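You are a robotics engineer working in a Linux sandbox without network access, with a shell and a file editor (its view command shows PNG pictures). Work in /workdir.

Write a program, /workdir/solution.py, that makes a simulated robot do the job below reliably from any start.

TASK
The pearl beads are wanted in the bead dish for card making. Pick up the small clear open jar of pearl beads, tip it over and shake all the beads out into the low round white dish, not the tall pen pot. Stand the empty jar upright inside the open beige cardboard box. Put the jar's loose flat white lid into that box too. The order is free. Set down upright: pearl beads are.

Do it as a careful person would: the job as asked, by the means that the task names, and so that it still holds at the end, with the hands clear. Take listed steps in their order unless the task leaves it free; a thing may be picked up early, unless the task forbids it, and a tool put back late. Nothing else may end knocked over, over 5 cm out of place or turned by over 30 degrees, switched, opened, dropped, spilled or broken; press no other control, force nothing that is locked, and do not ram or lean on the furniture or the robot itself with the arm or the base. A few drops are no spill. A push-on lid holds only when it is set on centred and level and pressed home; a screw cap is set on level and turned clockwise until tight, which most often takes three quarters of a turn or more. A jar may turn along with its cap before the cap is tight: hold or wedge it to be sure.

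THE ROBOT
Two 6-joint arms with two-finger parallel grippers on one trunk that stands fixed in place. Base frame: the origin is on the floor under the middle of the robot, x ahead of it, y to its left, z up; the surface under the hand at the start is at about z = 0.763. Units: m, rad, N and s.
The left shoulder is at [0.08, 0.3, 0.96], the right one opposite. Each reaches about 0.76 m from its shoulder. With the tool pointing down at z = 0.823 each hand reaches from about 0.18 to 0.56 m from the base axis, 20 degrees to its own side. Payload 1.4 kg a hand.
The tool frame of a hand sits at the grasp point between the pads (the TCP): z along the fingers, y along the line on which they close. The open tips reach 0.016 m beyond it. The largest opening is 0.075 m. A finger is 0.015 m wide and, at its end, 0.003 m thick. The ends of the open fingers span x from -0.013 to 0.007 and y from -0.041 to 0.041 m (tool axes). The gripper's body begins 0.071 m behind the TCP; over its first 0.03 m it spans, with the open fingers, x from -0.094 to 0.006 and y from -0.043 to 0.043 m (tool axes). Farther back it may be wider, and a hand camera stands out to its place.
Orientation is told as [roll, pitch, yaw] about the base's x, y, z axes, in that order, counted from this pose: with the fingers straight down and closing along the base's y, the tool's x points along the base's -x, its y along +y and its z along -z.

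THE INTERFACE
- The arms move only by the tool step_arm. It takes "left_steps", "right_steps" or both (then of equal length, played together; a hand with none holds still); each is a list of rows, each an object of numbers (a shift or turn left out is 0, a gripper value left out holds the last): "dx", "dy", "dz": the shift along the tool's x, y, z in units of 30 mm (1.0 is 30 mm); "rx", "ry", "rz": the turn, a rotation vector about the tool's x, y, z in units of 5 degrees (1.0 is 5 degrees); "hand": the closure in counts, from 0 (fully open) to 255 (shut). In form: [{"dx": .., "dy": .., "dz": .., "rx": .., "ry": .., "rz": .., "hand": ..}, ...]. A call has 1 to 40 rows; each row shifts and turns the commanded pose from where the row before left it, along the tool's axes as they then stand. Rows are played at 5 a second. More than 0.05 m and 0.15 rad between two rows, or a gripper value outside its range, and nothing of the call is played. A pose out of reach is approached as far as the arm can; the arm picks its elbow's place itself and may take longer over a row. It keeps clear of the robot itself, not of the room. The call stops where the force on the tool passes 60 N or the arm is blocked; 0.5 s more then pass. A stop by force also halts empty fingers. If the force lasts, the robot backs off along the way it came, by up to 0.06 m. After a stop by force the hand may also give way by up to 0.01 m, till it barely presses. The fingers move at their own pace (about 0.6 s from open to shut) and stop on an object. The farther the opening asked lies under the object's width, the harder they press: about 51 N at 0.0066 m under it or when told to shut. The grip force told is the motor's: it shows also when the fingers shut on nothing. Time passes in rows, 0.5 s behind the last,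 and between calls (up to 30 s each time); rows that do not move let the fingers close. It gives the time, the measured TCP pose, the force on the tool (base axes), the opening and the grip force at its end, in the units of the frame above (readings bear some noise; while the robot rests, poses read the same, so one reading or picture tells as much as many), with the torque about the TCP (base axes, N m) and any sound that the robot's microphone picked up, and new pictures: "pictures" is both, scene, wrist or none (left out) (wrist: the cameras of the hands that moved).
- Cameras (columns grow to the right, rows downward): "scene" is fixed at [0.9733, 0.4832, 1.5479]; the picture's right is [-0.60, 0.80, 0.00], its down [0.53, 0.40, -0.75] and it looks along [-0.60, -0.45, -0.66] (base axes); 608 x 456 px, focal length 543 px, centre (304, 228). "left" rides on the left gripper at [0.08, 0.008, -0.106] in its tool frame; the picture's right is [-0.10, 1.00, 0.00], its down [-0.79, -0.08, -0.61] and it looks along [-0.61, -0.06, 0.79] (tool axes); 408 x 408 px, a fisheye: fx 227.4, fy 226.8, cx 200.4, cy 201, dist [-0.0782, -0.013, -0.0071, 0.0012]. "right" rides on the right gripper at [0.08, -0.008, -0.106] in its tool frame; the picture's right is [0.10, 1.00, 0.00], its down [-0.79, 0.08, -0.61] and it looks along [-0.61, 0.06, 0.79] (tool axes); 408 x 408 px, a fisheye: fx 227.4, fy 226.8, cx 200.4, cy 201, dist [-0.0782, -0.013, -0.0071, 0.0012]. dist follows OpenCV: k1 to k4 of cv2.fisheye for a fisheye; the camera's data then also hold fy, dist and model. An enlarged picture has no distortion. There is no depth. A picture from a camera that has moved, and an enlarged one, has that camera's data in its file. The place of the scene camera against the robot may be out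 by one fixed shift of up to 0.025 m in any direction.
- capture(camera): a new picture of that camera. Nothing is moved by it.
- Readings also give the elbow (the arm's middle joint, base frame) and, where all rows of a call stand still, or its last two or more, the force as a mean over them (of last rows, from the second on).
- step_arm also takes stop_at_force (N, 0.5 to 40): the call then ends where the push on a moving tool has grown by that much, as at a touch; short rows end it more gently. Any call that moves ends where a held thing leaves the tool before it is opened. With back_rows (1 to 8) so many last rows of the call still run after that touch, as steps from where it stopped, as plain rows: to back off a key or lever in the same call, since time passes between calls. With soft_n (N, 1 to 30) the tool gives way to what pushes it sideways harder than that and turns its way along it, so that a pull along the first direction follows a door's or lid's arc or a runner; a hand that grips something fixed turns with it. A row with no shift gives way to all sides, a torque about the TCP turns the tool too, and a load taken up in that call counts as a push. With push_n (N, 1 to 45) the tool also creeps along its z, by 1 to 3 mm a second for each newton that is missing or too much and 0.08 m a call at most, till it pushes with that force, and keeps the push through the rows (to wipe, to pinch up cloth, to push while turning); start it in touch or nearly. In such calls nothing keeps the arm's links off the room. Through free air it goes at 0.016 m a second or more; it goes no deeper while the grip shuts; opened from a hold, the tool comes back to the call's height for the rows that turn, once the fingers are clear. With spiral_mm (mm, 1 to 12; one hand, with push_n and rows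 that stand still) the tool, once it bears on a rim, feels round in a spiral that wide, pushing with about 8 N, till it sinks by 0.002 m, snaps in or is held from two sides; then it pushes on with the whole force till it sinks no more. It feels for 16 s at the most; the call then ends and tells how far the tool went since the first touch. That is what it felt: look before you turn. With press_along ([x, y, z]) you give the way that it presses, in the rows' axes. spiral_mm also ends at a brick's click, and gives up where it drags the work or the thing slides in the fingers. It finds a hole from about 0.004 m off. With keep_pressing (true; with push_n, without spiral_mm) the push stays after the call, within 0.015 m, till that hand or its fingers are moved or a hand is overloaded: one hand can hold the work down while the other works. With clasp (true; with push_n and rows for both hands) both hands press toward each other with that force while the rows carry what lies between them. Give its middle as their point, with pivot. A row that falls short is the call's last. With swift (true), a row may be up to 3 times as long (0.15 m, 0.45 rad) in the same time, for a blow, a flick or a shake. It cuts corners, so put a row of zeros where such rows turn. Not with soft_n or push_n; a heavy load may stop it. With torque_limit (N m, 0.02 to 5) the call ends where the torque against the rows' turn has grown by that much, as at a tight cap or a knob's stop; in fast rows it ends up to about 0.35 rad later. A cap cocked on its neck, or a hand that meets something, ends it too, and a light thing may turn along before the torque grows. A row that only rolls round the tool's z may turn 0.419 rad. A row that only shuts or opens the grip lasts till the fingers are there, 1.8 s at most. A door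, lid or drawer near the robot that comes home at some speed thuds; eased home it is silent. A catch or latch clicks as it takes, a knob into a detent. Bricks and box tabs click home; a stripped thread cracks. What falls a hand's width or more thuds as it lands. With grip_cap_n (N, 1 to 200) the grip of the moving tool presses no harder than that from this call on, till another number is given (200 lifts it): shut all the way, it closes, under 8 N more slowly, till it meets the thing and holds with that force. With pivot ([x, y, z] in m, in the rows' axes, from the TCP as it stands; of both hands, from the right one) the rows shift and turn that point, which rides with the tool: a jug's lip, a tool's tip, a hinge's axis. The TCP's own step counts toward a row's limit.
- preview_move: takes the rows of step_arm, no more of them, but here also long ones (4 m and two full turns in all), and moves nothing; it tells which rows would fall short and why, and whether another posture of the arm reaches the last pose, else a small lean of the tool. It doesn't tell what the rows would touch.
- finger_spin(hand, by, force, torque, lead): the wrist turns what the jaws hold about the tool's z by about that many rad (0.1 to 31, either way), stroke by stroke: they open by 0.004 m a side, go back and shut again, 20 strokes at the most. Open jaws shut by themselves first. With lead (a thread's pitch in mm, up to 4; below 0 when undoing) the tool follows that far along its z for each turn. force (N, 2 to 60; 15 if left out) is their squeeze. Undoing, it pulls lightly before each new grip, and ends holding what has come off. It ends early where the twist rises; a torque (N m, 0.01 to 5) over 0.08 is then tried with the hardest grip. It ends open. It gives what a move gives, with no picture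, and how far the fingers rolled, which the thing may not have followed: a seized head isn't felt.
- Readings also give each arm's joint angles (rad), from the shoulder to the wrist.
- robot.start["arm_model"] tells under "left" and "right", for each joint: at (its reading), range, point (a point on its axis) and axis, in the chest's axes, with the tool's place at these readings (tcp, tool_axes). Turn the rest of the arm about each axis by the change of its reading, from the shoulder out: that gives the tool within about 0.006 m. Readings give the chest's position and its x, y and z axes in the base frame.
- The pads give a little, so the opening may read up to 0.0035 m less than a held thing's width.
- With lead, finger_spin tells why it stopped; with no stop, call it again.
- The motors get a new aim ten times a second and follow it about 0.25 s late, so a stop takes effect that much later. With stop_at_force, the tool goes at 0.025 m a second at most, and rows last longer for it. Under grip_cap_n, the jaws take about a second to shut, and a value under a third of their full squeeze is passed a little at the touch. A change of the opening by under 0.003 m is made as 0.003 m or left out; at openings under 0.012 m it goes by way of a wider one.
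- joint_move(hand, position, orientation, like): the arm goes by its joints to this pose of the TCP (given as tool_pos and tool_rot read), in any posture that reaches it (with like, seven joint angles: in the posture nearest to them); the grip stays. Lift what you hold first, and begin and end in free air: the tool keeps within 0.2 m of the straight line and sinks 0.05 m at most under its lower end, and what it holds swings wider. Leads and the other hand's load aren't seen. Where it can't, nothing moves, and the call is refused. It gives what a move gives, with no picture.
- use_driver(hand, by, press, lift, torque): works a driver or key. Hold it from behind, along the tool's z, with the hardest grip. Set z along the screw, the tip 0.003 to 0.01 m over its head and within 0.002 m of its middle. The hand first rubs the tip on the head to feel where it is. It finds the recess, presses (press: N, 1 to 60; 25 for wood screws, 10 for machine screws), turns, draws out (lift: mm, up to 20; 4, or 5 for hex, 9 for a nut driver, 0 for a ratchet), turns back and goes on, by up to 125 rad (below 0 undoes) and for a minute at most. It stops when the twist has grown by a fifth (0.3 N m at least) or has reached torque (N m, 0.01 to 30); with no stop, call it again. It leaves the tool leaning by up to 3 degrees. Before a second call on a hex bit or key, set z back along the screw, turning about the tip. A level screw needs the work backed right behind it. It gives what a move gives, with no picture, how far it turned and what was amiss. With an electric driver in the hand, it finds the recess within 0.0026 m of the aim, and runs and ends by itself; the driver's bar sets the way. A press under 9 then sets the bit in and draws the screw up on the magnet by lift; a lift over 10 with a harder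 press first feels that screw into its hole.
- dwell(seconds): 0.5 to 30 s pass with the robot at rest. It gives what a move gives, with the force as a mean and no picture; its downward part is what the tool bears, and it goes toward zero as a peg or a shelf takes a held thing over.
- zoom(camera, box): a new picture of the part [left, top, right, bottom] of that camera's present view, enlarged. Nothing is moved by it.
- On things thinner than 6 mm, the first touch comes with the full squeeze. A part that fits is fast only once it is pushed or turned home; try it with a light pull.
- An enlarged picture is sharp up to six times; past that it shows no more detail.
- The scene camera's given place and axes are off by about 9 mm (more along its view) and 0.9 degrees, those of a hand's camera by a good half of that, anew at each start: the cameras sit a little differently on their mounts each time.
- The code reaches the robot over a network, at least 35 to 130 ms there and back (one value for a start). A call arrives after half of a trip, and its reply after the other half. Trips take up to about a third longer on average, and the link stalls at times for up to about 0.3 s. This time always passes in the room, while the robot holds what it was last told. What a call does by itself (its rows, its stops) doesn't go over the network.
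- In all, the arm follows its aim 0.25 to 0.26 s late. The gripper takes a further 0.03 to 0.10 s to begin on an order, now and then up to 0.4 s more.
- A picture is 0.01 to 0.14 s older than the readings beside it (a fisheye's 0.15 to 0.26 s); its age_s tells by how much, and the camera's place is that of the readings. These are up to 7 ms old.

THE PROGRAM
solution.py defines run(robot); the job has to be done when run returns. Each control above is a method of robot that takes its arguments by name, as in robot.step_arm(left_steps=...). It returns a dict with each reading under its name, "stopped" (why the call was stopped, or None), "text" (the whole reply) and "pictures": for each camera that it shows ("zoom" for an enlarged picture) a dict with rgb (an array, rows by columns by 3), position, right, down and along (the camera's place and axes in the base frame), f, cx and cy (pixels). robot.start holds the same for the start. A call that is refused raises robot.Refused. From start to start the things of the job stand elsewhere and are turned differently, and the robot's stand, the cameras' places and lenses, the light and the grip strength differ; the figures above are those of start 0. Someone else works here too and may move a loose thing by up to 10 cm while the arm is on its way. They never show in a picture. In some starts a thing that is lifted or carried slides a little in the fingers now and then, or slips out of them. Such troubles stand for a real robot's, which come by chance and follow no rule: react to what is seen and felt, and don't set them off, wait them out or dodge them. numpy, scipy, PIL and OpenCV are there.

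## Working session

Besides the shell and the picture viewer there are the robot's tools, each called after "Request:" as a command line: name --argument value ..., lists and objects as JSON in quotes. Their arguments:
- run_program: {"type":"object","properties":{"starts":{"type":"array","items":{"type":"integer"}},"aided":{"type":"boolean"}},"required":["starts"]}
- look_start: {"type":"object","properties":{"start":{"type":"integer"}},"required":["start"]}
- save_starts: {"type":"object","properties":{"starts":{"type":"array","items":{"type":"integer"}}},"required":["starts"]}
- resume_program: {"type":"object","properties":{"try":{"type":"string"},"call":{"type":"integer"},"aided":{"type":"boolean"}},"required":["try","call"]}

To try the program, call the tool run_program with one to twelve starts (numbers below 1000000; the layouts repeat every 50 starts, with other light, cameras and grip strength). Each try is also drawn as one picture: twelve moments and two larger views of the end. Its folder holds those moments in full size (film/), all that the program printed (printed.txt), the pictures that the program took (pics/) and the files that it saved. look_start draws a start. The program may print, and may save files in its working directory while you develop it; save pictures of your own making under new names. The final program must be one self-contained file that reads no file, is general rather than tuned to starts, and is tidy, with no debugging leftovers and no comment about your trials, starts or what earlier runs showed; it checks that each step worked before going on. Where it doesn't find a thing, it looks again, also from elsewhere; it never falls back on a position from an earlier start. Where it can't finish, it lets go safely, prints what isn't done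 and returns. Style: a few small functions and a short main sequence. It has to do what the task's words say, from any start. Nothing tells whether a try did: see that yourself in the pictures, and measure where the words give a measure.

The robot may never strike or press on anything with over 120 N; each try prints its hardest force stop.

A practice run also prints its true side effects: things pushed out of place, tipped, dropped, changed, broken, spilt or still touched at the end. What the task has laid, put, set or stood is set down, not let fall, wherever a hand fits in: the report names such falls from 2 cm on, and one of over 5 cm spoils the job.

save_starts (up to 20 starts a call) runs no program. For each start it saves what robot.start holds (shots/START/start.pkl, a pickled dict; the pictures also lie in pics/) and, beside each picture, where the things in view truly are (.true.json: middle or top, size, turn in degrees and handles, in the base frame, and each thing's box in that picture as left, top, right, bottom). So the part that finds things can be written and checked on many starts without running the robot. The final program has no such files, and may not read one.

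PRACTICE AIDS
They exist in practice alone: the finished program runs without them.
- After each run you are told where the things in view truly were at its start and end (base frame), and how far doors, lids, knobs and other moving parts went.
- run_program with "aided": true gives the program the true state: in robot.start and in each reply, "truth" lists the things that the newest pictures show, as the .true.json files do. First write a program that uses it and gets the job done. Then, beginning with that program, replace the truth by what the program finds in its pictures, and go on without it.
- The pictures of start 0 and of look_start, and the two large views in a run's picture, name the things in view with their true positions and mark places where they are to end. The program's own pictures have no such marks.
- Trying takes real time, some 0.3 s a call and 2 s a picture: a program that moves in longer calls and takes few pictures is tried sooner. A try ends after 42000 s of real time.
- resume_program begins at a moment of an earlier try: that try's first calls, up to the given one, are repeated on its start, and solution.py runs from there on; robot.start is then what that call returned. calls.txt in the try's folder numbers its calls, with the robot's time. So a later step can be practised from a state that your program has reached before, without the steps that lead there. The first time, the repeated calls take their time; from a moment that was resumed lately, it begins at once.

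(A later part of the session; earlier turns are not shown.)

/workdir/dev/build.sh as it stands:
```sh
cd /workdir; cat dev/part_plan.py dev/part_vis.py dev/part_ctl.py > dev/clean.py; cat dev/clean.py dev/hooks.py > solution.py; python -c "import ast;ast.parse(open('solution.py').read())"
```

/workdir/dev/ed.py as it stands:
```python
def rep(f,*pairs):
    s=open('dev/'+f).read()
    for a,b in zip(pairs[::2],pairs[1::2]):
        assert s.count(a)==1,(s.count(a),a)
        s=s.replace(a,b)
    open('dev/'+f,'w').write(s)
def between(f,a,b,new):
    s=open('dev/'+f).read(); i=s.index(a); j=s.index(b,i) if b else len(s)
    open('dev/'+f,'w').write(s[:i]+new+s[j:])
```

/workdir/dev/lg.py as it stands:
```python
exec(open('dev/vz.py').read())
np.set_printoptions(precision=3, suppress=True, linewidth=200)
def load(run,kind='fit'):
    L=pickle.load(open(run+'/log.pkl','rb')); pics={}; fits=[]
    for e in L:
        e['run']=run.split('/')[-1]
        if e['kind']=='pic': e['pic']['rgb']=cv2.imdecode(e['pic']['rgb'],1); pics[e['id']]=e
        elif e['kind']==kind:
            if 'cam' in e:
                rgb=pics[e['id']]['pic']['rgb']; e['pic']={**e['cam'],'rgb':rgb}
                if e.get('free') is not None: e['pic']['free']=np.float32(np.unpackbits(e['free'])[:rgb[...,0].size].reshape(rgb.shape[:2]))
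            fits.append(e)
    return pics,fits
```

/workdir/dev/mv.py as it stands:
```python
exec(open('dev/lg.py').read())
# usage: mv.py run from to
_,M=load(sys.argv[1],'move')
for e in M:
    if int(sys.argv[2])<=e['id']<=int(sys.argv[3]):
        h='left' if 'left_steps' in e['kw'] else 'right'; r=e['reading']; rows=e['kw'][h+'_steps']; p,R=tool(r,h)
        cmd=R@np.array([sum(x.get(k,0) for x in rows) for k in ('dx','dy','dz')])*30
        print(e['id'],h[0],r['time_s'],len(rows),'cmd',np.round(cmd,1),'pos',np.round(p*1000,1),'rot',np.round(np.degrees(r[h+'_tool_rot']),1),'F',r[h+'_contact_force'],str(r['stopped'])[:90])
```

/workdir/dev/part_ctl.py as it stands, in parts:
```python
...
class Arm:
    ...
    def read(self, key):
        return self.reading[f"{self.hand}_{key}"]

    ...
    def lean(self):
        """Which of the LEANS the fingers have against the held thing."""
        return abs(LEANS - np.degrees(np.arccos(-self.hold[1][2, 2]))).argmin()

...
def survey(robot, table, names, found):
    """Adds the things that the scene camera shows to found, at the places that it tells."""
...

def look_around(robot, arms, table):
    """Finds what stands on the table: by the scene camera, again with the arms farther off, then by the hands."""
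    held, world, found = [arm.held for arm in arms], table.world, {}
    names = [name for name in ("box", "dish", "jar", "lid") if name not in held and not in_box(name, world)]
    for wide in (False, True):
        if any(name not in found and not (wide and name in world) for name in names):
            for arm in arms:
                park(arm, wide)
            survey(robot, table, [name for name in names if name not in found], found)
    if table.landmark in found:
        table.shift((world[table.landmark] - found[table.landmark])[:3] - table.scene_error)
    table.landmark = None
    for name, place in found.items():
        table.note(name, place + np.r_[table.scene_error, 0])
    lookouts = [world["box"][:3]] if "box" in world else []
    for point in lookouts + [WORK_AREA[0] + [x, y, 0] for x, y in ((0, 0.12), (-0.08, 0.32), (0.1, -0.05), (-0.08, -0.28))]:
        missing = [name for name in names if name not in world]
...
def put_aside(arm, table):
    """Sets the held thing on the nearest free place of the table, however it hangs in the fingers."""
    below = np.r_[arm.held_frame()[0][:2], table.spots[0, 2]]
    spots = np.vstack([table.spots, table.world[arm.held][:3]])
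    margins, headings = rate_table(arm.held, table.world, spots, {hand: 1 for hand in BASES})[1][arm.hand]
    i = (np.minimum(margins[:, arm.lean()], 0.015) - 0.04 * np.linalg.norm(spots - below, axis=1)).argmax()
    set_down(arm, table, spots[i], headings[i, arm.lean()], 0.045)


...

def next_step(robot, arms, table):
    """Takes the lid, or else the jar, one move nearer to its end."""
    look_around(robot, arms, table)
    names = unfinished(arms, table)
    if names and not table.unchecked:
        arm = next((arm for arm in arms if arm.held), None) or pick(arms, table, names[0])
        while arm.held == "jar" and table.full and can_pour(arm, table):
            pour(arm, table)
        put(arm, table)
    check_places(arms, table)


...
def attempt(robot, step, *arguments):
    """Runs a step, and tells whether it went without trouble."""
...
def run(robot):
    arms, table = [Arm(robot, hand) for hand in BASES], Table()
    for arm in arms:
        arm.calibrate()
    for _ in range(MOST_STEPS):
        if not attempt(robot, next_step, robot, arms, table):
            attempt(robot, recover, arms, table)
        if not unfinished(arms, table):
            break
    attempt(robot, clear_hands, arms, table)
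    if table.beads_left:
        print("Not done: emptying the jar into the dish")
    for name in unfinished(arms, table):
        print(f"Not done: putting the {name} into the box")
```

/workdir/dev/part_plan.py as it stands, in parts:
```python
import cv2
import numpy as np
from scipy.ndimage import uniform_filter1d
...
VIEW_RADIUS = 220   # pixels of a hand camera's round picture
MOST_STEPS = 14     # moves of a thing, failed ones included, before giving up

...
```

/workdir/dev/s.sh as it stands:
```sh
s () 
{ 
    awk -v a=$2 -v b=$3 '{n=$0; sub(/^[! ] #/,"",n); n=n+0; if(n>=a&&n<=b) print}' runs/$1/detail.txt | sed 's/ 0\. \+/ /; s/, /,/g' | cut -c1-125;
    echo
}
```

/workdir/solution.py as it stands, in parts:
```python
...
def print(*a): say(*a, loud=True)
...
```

View /workdir/dev/out/s.png

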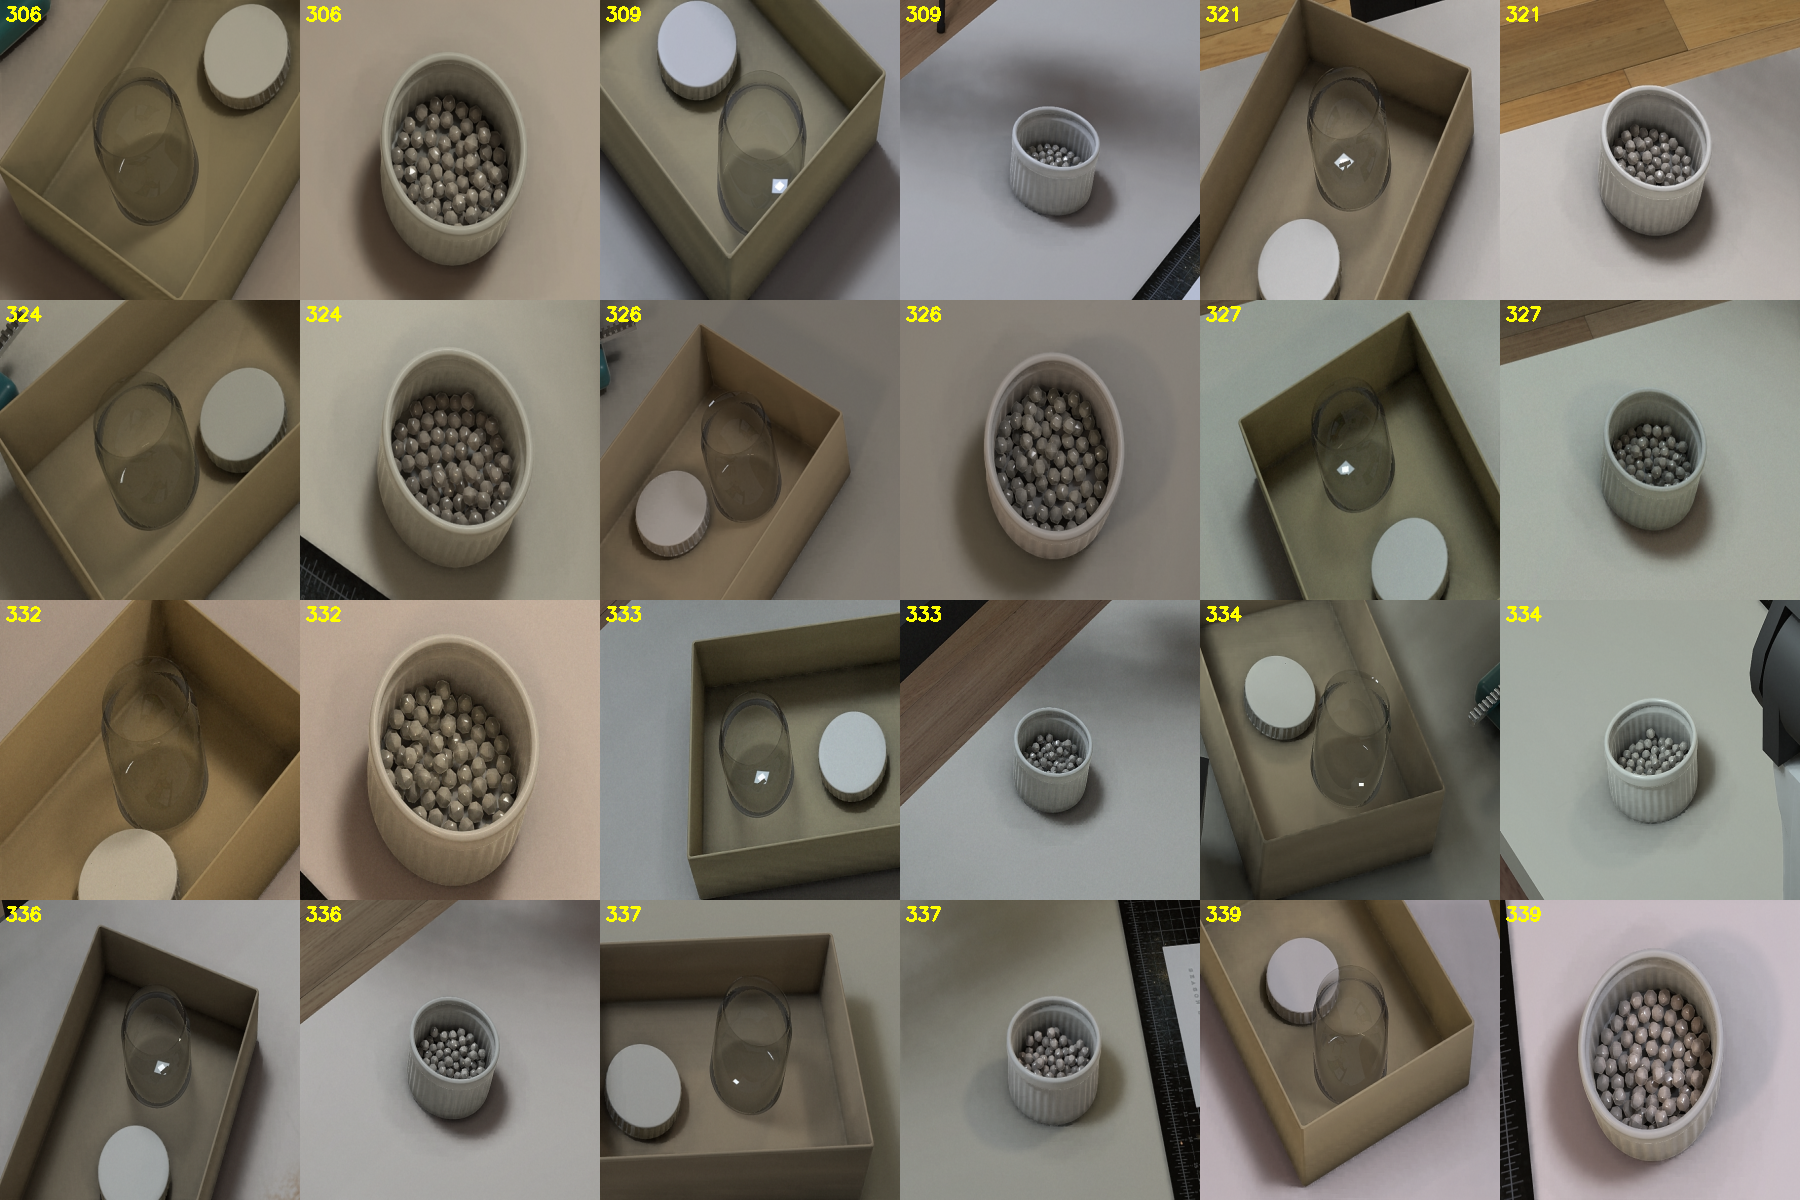

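```bash
cd /workdir && . dev/s.sh; s 033_start336 66 200 | grep -v "=> \|close_up\|fingers .* 0.075" | cut -c1-110; s 033_start324 76 135 | grep -v "close_up\|fingers .* 0.075\|home_in<pick\|sight<home_in<take" | cut -c1-110
```

```text
  #67 sight<home_in<pick jar 0.71 d=[-5,5,7] [ -1.1  0.4] off [4,2,-1]
  #70 sight<home_in<pick jar 0.67 d=[0,-5,3] [ -0.4 -0.2] off [5,0,2]
  #75 sight<home_in<pick jar 0.68 d=[-1,-3,1] [ -0.9 -1.8] off [4,-2,3]
  #77 t=118.3 fingers right 0 w=0.0567 F=[2.8,2.0,-0.5]
  #78 [stopped] stopped in row 12 (right hand): the held thing left the tool; the commanded pose is now the me
! #78 Trouble: the jar slipped
  #87 plan_grip ['jar'] 16 right 8
  #90 sight<home_in<pick jar 0.76 d=[2,3,-2] [ -0.9 -0.5] off [5,1,1]
  #94 sight<home_in<pick jar 0.71 d=[0,-2,1] [ -0.4  0.4] off [4,2,2]
  #96 sight<home_in<pick jar 0.69 d=[-1,-3,0] [ -0.6 -1.3] off [3,-1,2]
  #99 t=154.0 fingers right 0 w=0.0561 F=[-1.0,-0.6,2.1]
! #100 Trouble: the jar slipped
  #109 lower jar dz -24 vs expected 26 True F [-2.5,-0.3,2.9] true over table -1 tilt 5
  #110 t=172.8 fingers right 0.069 w=0.0687 F=[-0.5,0.5,2.2]
  #118 plan_grip ['jar'] 11 left 8
  #121 sight<home_in<pick jar 0.71 d=[3,5,-11] [0.  3.1 0.7] off [5,6,-9]
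  #126 [unmet] pick [-2,1,-7] F [-2.7,1.0,-3.2]
  #127 sight<home_in<pick jar 0.70 d=[-3,4,5] [0.  3.2 0.9] off [4,0,-2]
  #130 sight<home_in<pick jar 0.60 d=[-4,3,0] [0.  3.4 0.2] off [1,-2,-2]
  #135 [truth] jar moved by [1,3,0] tilt 0
  #135 t=211.4 fingers left 0 w=0.0559 F=[5.4,-1.4,-0.6]
  #136 [stopped] stopped in row 12 (left hand): the held thing left the tool; the commanded pose is now the me
! #136 Trouble: the jar slipped
  #145 plan_grip ['jar'] 16 left 8
  #148 sight<home_in<pick jar 0.74 d=[5,9,-6] [0.  2.7 1. ] off [6,6,-8]
  #153 sight<home_in<pick jar 0.69 d=[-3,5,-1] [0.  2.5 0.3] off [5,3,-8]
  #155 sight<home_in<pick jar 0.59 d=[0,1,2] [0.  3.4 0.4] off [6,0,-6]
  #157 t=247.3 fingers left 0 w=0.0557 F=[-5.6,4.1,1.5]
! #158 Trouble: the jar slipped
  #166 lower jar dz -11 vs expected 36 True F [-3.5,0.6,4.3] true over table -1 tilt 4
  #167 t=264.3 fingers left 0.069 w=0.0687 F=[-2.4,0.7,1.9]
  #177 plan_grip ['jar'] 16 left 8
  #180 sight<home_in<pick jar 0.73 d=[-1,10,-2] [0.  2.6 0.8] off [6,6,-8]
  #185 sight<home_in<pick jar 0.73 d=[-3,4,0] [0.  2.8 0.8] off [5,3,-7]
  #188 sight<home_in<pick jar 0.64 d=[0,2,2] [0.  3.2 0.3] off [6,1,-5]
  #190 t=299.8 fingers left 0 w=0.0557 F=[-3.2,1.7,0.3]
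  #193 check_hold<pick<next_step jar 0.50 d=[-1,2,0] [0.  0.9 1.5] 
  #193 check_hold<pick<next_step jar 0.50 d=[-2,2,0] [0.  1.  1.8] 
  #193   hold jar bel-true [6,-1,-4] tilt bel 2 true 1
  #193 POUR left 0 (np.float64(0.01894567606607737),np.float64(80.89268730050765),np.int64(-15))
  #196 check_hold<take_aim<pour jar 0.56 d=[1,-1,0] [ 0.1 -1.3] 
  #196 check_hold<take_aim<pour jar 0.56 d=[1,-1,0] [ 0.1 -1.3] 
  #196   hold jar bel-true [-1,1,-7] tilt bel 49 true 49
  #198 sight<home_in<take_aim dish 0.76 d=[-15,-5,0] [ -0.5  1.4] off [-11,1,-5]
  #200 sight<home_in<take_aim dish 0.67 d=[-5,-2,3] [0.  1.7 3.1] off [-13,0,-4]

  #79 t=115.6 fingers left 0 w=0.0558 F=[-1.3,0.8,2.2]
! #80 Trouble: the jar slipped
  #88 lower jar dz -18 vs expected 23 True F [-0.5,1.1,4.9] true over table -1 tilt 5
  #89 [truth] jar moved by [0,0,-3] tilt 0
  #89 t=132.7 fingers left 0.069 w=0.0686 F=[0.1,0.3,3.4]
  #99 plan_grip ['jar'] 16 left 8
  #112 t=167.2 fingers left 0 w=0.0558 F=[-2.3,1.3,0.5]
  #115 check_hold<pick<next_step jar 0.55 d=[1,0,-1] [ -0.1 -3. ] 
  #115 check_hold<pick<next_step jar 0.55 d=[1,0,-1] [ -0.1 -3.1] 
  #115   hold jar bel-true [-1,-8,16] tilt bel 4 true 1
  #115 POUR left 0 (np.float64(0.018458948405799633),np.float64(92.25301583513723),np.int64(-20))
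  #118 check_hold<take_aim<pour jar 0.52 d=[0,0,-2] [ 0.5 -3.2] 
  #118 check_hold<take_aim<pour jar 0.52 d=[1,0,-2] [ 0.5 -3.3] 
  #118   hold jar bel-true [4,11,5] tilt bel 49 true 46
  #120   => take_aim dish 0.66 d [12,11,-6] off [4,5,8]
  #122   => take_aim dish 0.66 d [-1,2,0] off [3,7,8]
  #123 LIPS 
! #123 Trouble: the arm can't follow this pour
  #130 POUR left 0 (np.float64(0.01845894840579962),np.float64(93.5221685621068),np.int64(-20))
  #133 check_hold<take_aim<pour jar 0.50 d=[1,0,-1] [ -0.1 -3. ] 
  #133 check_hold<take_aim<pour jar 0.50 d=[1,0,-1] [ -0.1 -3.1] 
  #133   hold jar bel-true [4,12,5] tilt bel 49 true 46
  #135   => take_aim dish 0.68 d [0,1,1] off [3,7,9]
```

```bash
cd /workdir && . dev/s.sh; s 033_start309 136 156 | grep -v "close_up\|fingers .* 0.075" | cut -c1-110; python dev/mv.py runs/033_start309 143 152 | cut -c1-150; s 033_start324 200 214 | grep -v "close_up\|fingers .* 0.075\|check_hold" | cut -c1-110
```

```text
  #138 check_hold<pick<next_step jar 0.49 d=[-1,0,0] [ -0.9  0.8] 
  #138 check_hold<pick<next_step jar 0.50 d=[3,-1,-1] [ -1.6 -1.8] 
  #138   hold jar bel-true [7,0,1] tilt bel 2 true 0
  #138 plan_put ['right','jar'] 6 [ 0.688 -0.131  0.763] 39.08591763308246
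  #141 check_hold<put<next_step jar 0.45 d=[-1,0,0] [0.  0.2 0.7] 
  #141 check_hold<put<next_step jar 0.45 d=[-1,0,0] [0.  0.3 1. ] 
  #141   hold jar bel-true [7,2,-5] tilt bel 0 true 2
  #142 sight<home_in<put box 0.69 d=[-11,-3,-10] [88.4 -2.1  0.1] off [3,-6,-10]
  #142 plan_put ['right','jar'] 8 [ 0.691 -0.129  0.756] -8.785693274292088
  #150 [truth] lid moved by [8,2,0] tilt 0
  #150 [truth] box moved by [8,2,0] tilt 0
  #150 lower jar dz -12 vs expected 10 True F [1.1,0.6,4.3] true over table 3 tilt 6
  #151 [truth] jar moved by [1,1,-3] tilt 0
  #151 t=228.8 fingers right 0.069 w=0.0692 F=[-5.1,-0.5,1.5]
  #152 [truth] jar moved by [-2,-5,0] tilt 0

143 r 216.7 11 cmd [ 75.   32.  -26.8] pos [ 674.6 -127.5  903.7] rot [  0.6 -46.5  -8.7] F [0.0, 0.1, 2.0] None
144 r 217.6 1 cmd [-3.3  2.  -5.5] pos [ 671.3 -125.8  893.2] rot [  0.1 -45.9  -9.1] F [-13.2, -5.9, -2.1] None
145 r 219.2 5 cmd [  8.5  -1.1 -35.1] pos [ 678.  -125.2  862.3] rot [  0.1 -45.9  -9.3] F [-11.3, -4.6, -1.0] None
146 r 219.9 1 cmd [ 1.9 -1.6 -4.2] pos [ 680.6 -124.7  859.7] rot [  0.3 -46.4  -9.4] F [-1.5, 0.8, 2.0] None
147 r 221.7 6 cmd [ 11.7  -4.5 -43.7] pos [ 689.2 -130.6  809.9] rot [ -0.6 -45.8  -8.5] F [-7.6, -3.0, 1.0] None
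148 r 222.5 1 cmd [3.4 1.7 6.3] pos [ 697.1 -128.7  820.2] rot [  0.3 -47.1  -9.2] F [-12.8, -4.6, -0.1] None
149 r 225.0 10 cmd [0. 0. 0.] pos [ 701.1 -126.6  808.6] rot [  1.3 -48.3  -9.9] F [-1.2, -0.3, 3.5] None
150 r 227.6 10 cmd [0. 0. 0.] pos [ 707.2 -124.3  808.4] rot [  2.7 -50.  -10.9] F [1.1, 0.6, 4.3] None
151 r 228.8 2 cmd [0. 0. 0.] pos [ 699.5 -126.6  788. ] rot [  1.  -47.8  -9.6] F [-5.1, -0.5, 1.5] None
152 r 232.1 14 cmd [-17.6   3.9 100.8] pos [ 674.7 -127.7  863. ] rot [ -0.2 -45.4  -8.5] F [-0.5, -0.4, -2.7] None
  #201   hold jar bel-true [-8,14,21] tilt bel 1 true 0
  #201 plan_put ['right','jar'] 9 [ 0.697 -0.115  0.775] 40.196173597666416
  #204   hold jar bel-true [-1,2,15] tilt bel 1 true 2
  #205 sight<home_in<put box 0.70 d=[15,-12,-2] [80.7  1.4 -4.2] off [11,4,18]
  #205 plan_put ['right','jar'] 9 [ 0.699 -0.131  0.769] 38.793230453751065
  #211 lower jar dz -6 vs expected 9 True F [-5.2,-2.2,4.6] true over table 4 tilt 4
  #212 [text] right hand out of reach,approached as far as the arm can: row 1 (row 1: the arm is stretched; sh
  #212 t=327.4 fingers right 0.069 w=0.0686 F=[8.2,0.8,-0.4]
  #213 [truth] jar moved by [-9,-2,0] tilt 0
  #213 [truth] lid moved by [-1,-3,0] tilt 0
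  #213 [truth] box moved by [-1,-4,0] tilt 0
```

```bash
cd /workdir && cat > dev/tmp.py <<'E'
exec(open('dev/ed.py').read())
rep('part_ctl.py',
"headings[i, arm.lean()], 0.045)", "headings[i, arm.lean()], 0.052)",
"def look_around(robot, arms, table):", "def look_around(arms, table):",
"survey(robot, table, [name for name", "survey(arms[0].robot, table, [name for name",
"def next_step(robot, arms, table):", "def next_step(arms, table):",
"    look_around(robot, arms, table)\n", "    look_around(arms, table)\n",
'''    for _ in range(MOST_STEPS):
        if not attempt(robot, next_step, robot, arms, table):
            attempt(robot, recover, arms, table)
''','''    went_well = True
    for _ in range(MOST_STEPS):
        went_well = attempt(robot, next_step if went_well else recover, arms, table)
''')
rep('part_plan.py', "MOST_STEPS = 14     # moves of a thing, failed ones included, before giving up", "MOST_STEPS = 36     # moves and recoveries before giving up",
"import cv2\n", '''"""Empties the jar of pearl beads into the white dish, and puts the jar and its lid into the box.

Things are found by fitting their outlines to the edges in the scene picture, and are measured again by a hand's
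camera as it comes near. Each grip is planned for what follows it; where one grip can't serve to the end, the thing
is set down on the way and gripped anew.
"""
import cv2
''')
E
python dev/tmp.py && bash dev/build.sh && cp dev/clean.py solution.py && tail -62 solution.py && python - <<'E'
import ast,re
src=open('/workdir/solution.py').read(); t=ast.parse(src)
names=[n.name for n in ast.walk(t) if isinstance(n,(ast.FunctionDef,ast.ClassDef))]+[x.id for n in t.body if isinstance(n,ast.Assign) for x in ast.walk(n.targets[0]) if isinstance(x,ast.Name)]
print('unused:',[n for n in names if len(re.findall(r'\b'+n+r'\b',src))<2], 'longest line',max(map(len,src.split('\n'))), re.findall(r'truth|open\(|pickle|imwrite',src))
E
```

```text
    """Opens the fingers that hold nothing, and sets down what is no longer held firmly."""
    for arm in arms:
        arm.reading = arm.robot.dwell(seconds=0.5)
        if arm.held and arm.read("grip_width") <= EMPTY:
            table.note_released(arm.held, np.r_[arm.held_frame()[0][:2], table.spots[0, 2]])
            arm.held = None
        if not arm.held:
            arm.fingers(0.075)
        elif arm.read("grip_width") <= FIRM:
            put_aside(arm, table)


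def unfinished(arms, table):
    """The things that are not yet seen to be in the box for good."""
    in_hand_or_doubt = {arm.held for arm in arms} | table.unchecked | ({"jar"} if table.full else set())
    return [name for name in ("lid", "jar") if name in in_hand_or_doubt or not in_box(name, table.world)]


def next_step(arms, table):
    """Takes the lid, or else the jar, one move nearer to its end."""
    look_around(arms, table)
    names = unfinished(arms, table)
    if names and not table.unchecked:
        arm = next((arm for arm in arms if arm.held), None) or pick(arms, table, names[0])
        while arm.held == "jar" and table.full and can_pour(arm, table):
            pour(arm, table)
        put(arm, table)
    check_places(arms, table)


def clear_hands(arms, table):
    """Sets down what is still held, and takes the hands away."""
    for arm in arms:
        if arm.held:
            put_aside(arm, table)
        park(arm)


def attempt(robot, step, *arguments):
    """Runs a step, and tells whether it went without trouble."""
    try:
        step(*arguments)
        return True
    except (Trouble, robot.Refused) as trouble:
        print("Trouble:", trouble)
        return False


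def run(robot):
    arms, table = [Arm(robot, hand) for hand in BASES], Table()
    for arm in arms:
        arm.calibrate()
    went_well = True
    for _ in range(MOST_STEPS):
        went_well = attempt(robot, next_step if went_well else recover, arms, table)
        if not unfinished(arms, table):
            break
    attempt(robot, clear_hands, arms, table)
    if table.beads_left:
        print("Not done: emptying the jar into the dish")
    for name in unfinished(arms, table):
        print(f"Not done: putting the {name} into the box")
unused: [] longest line 137 []
```

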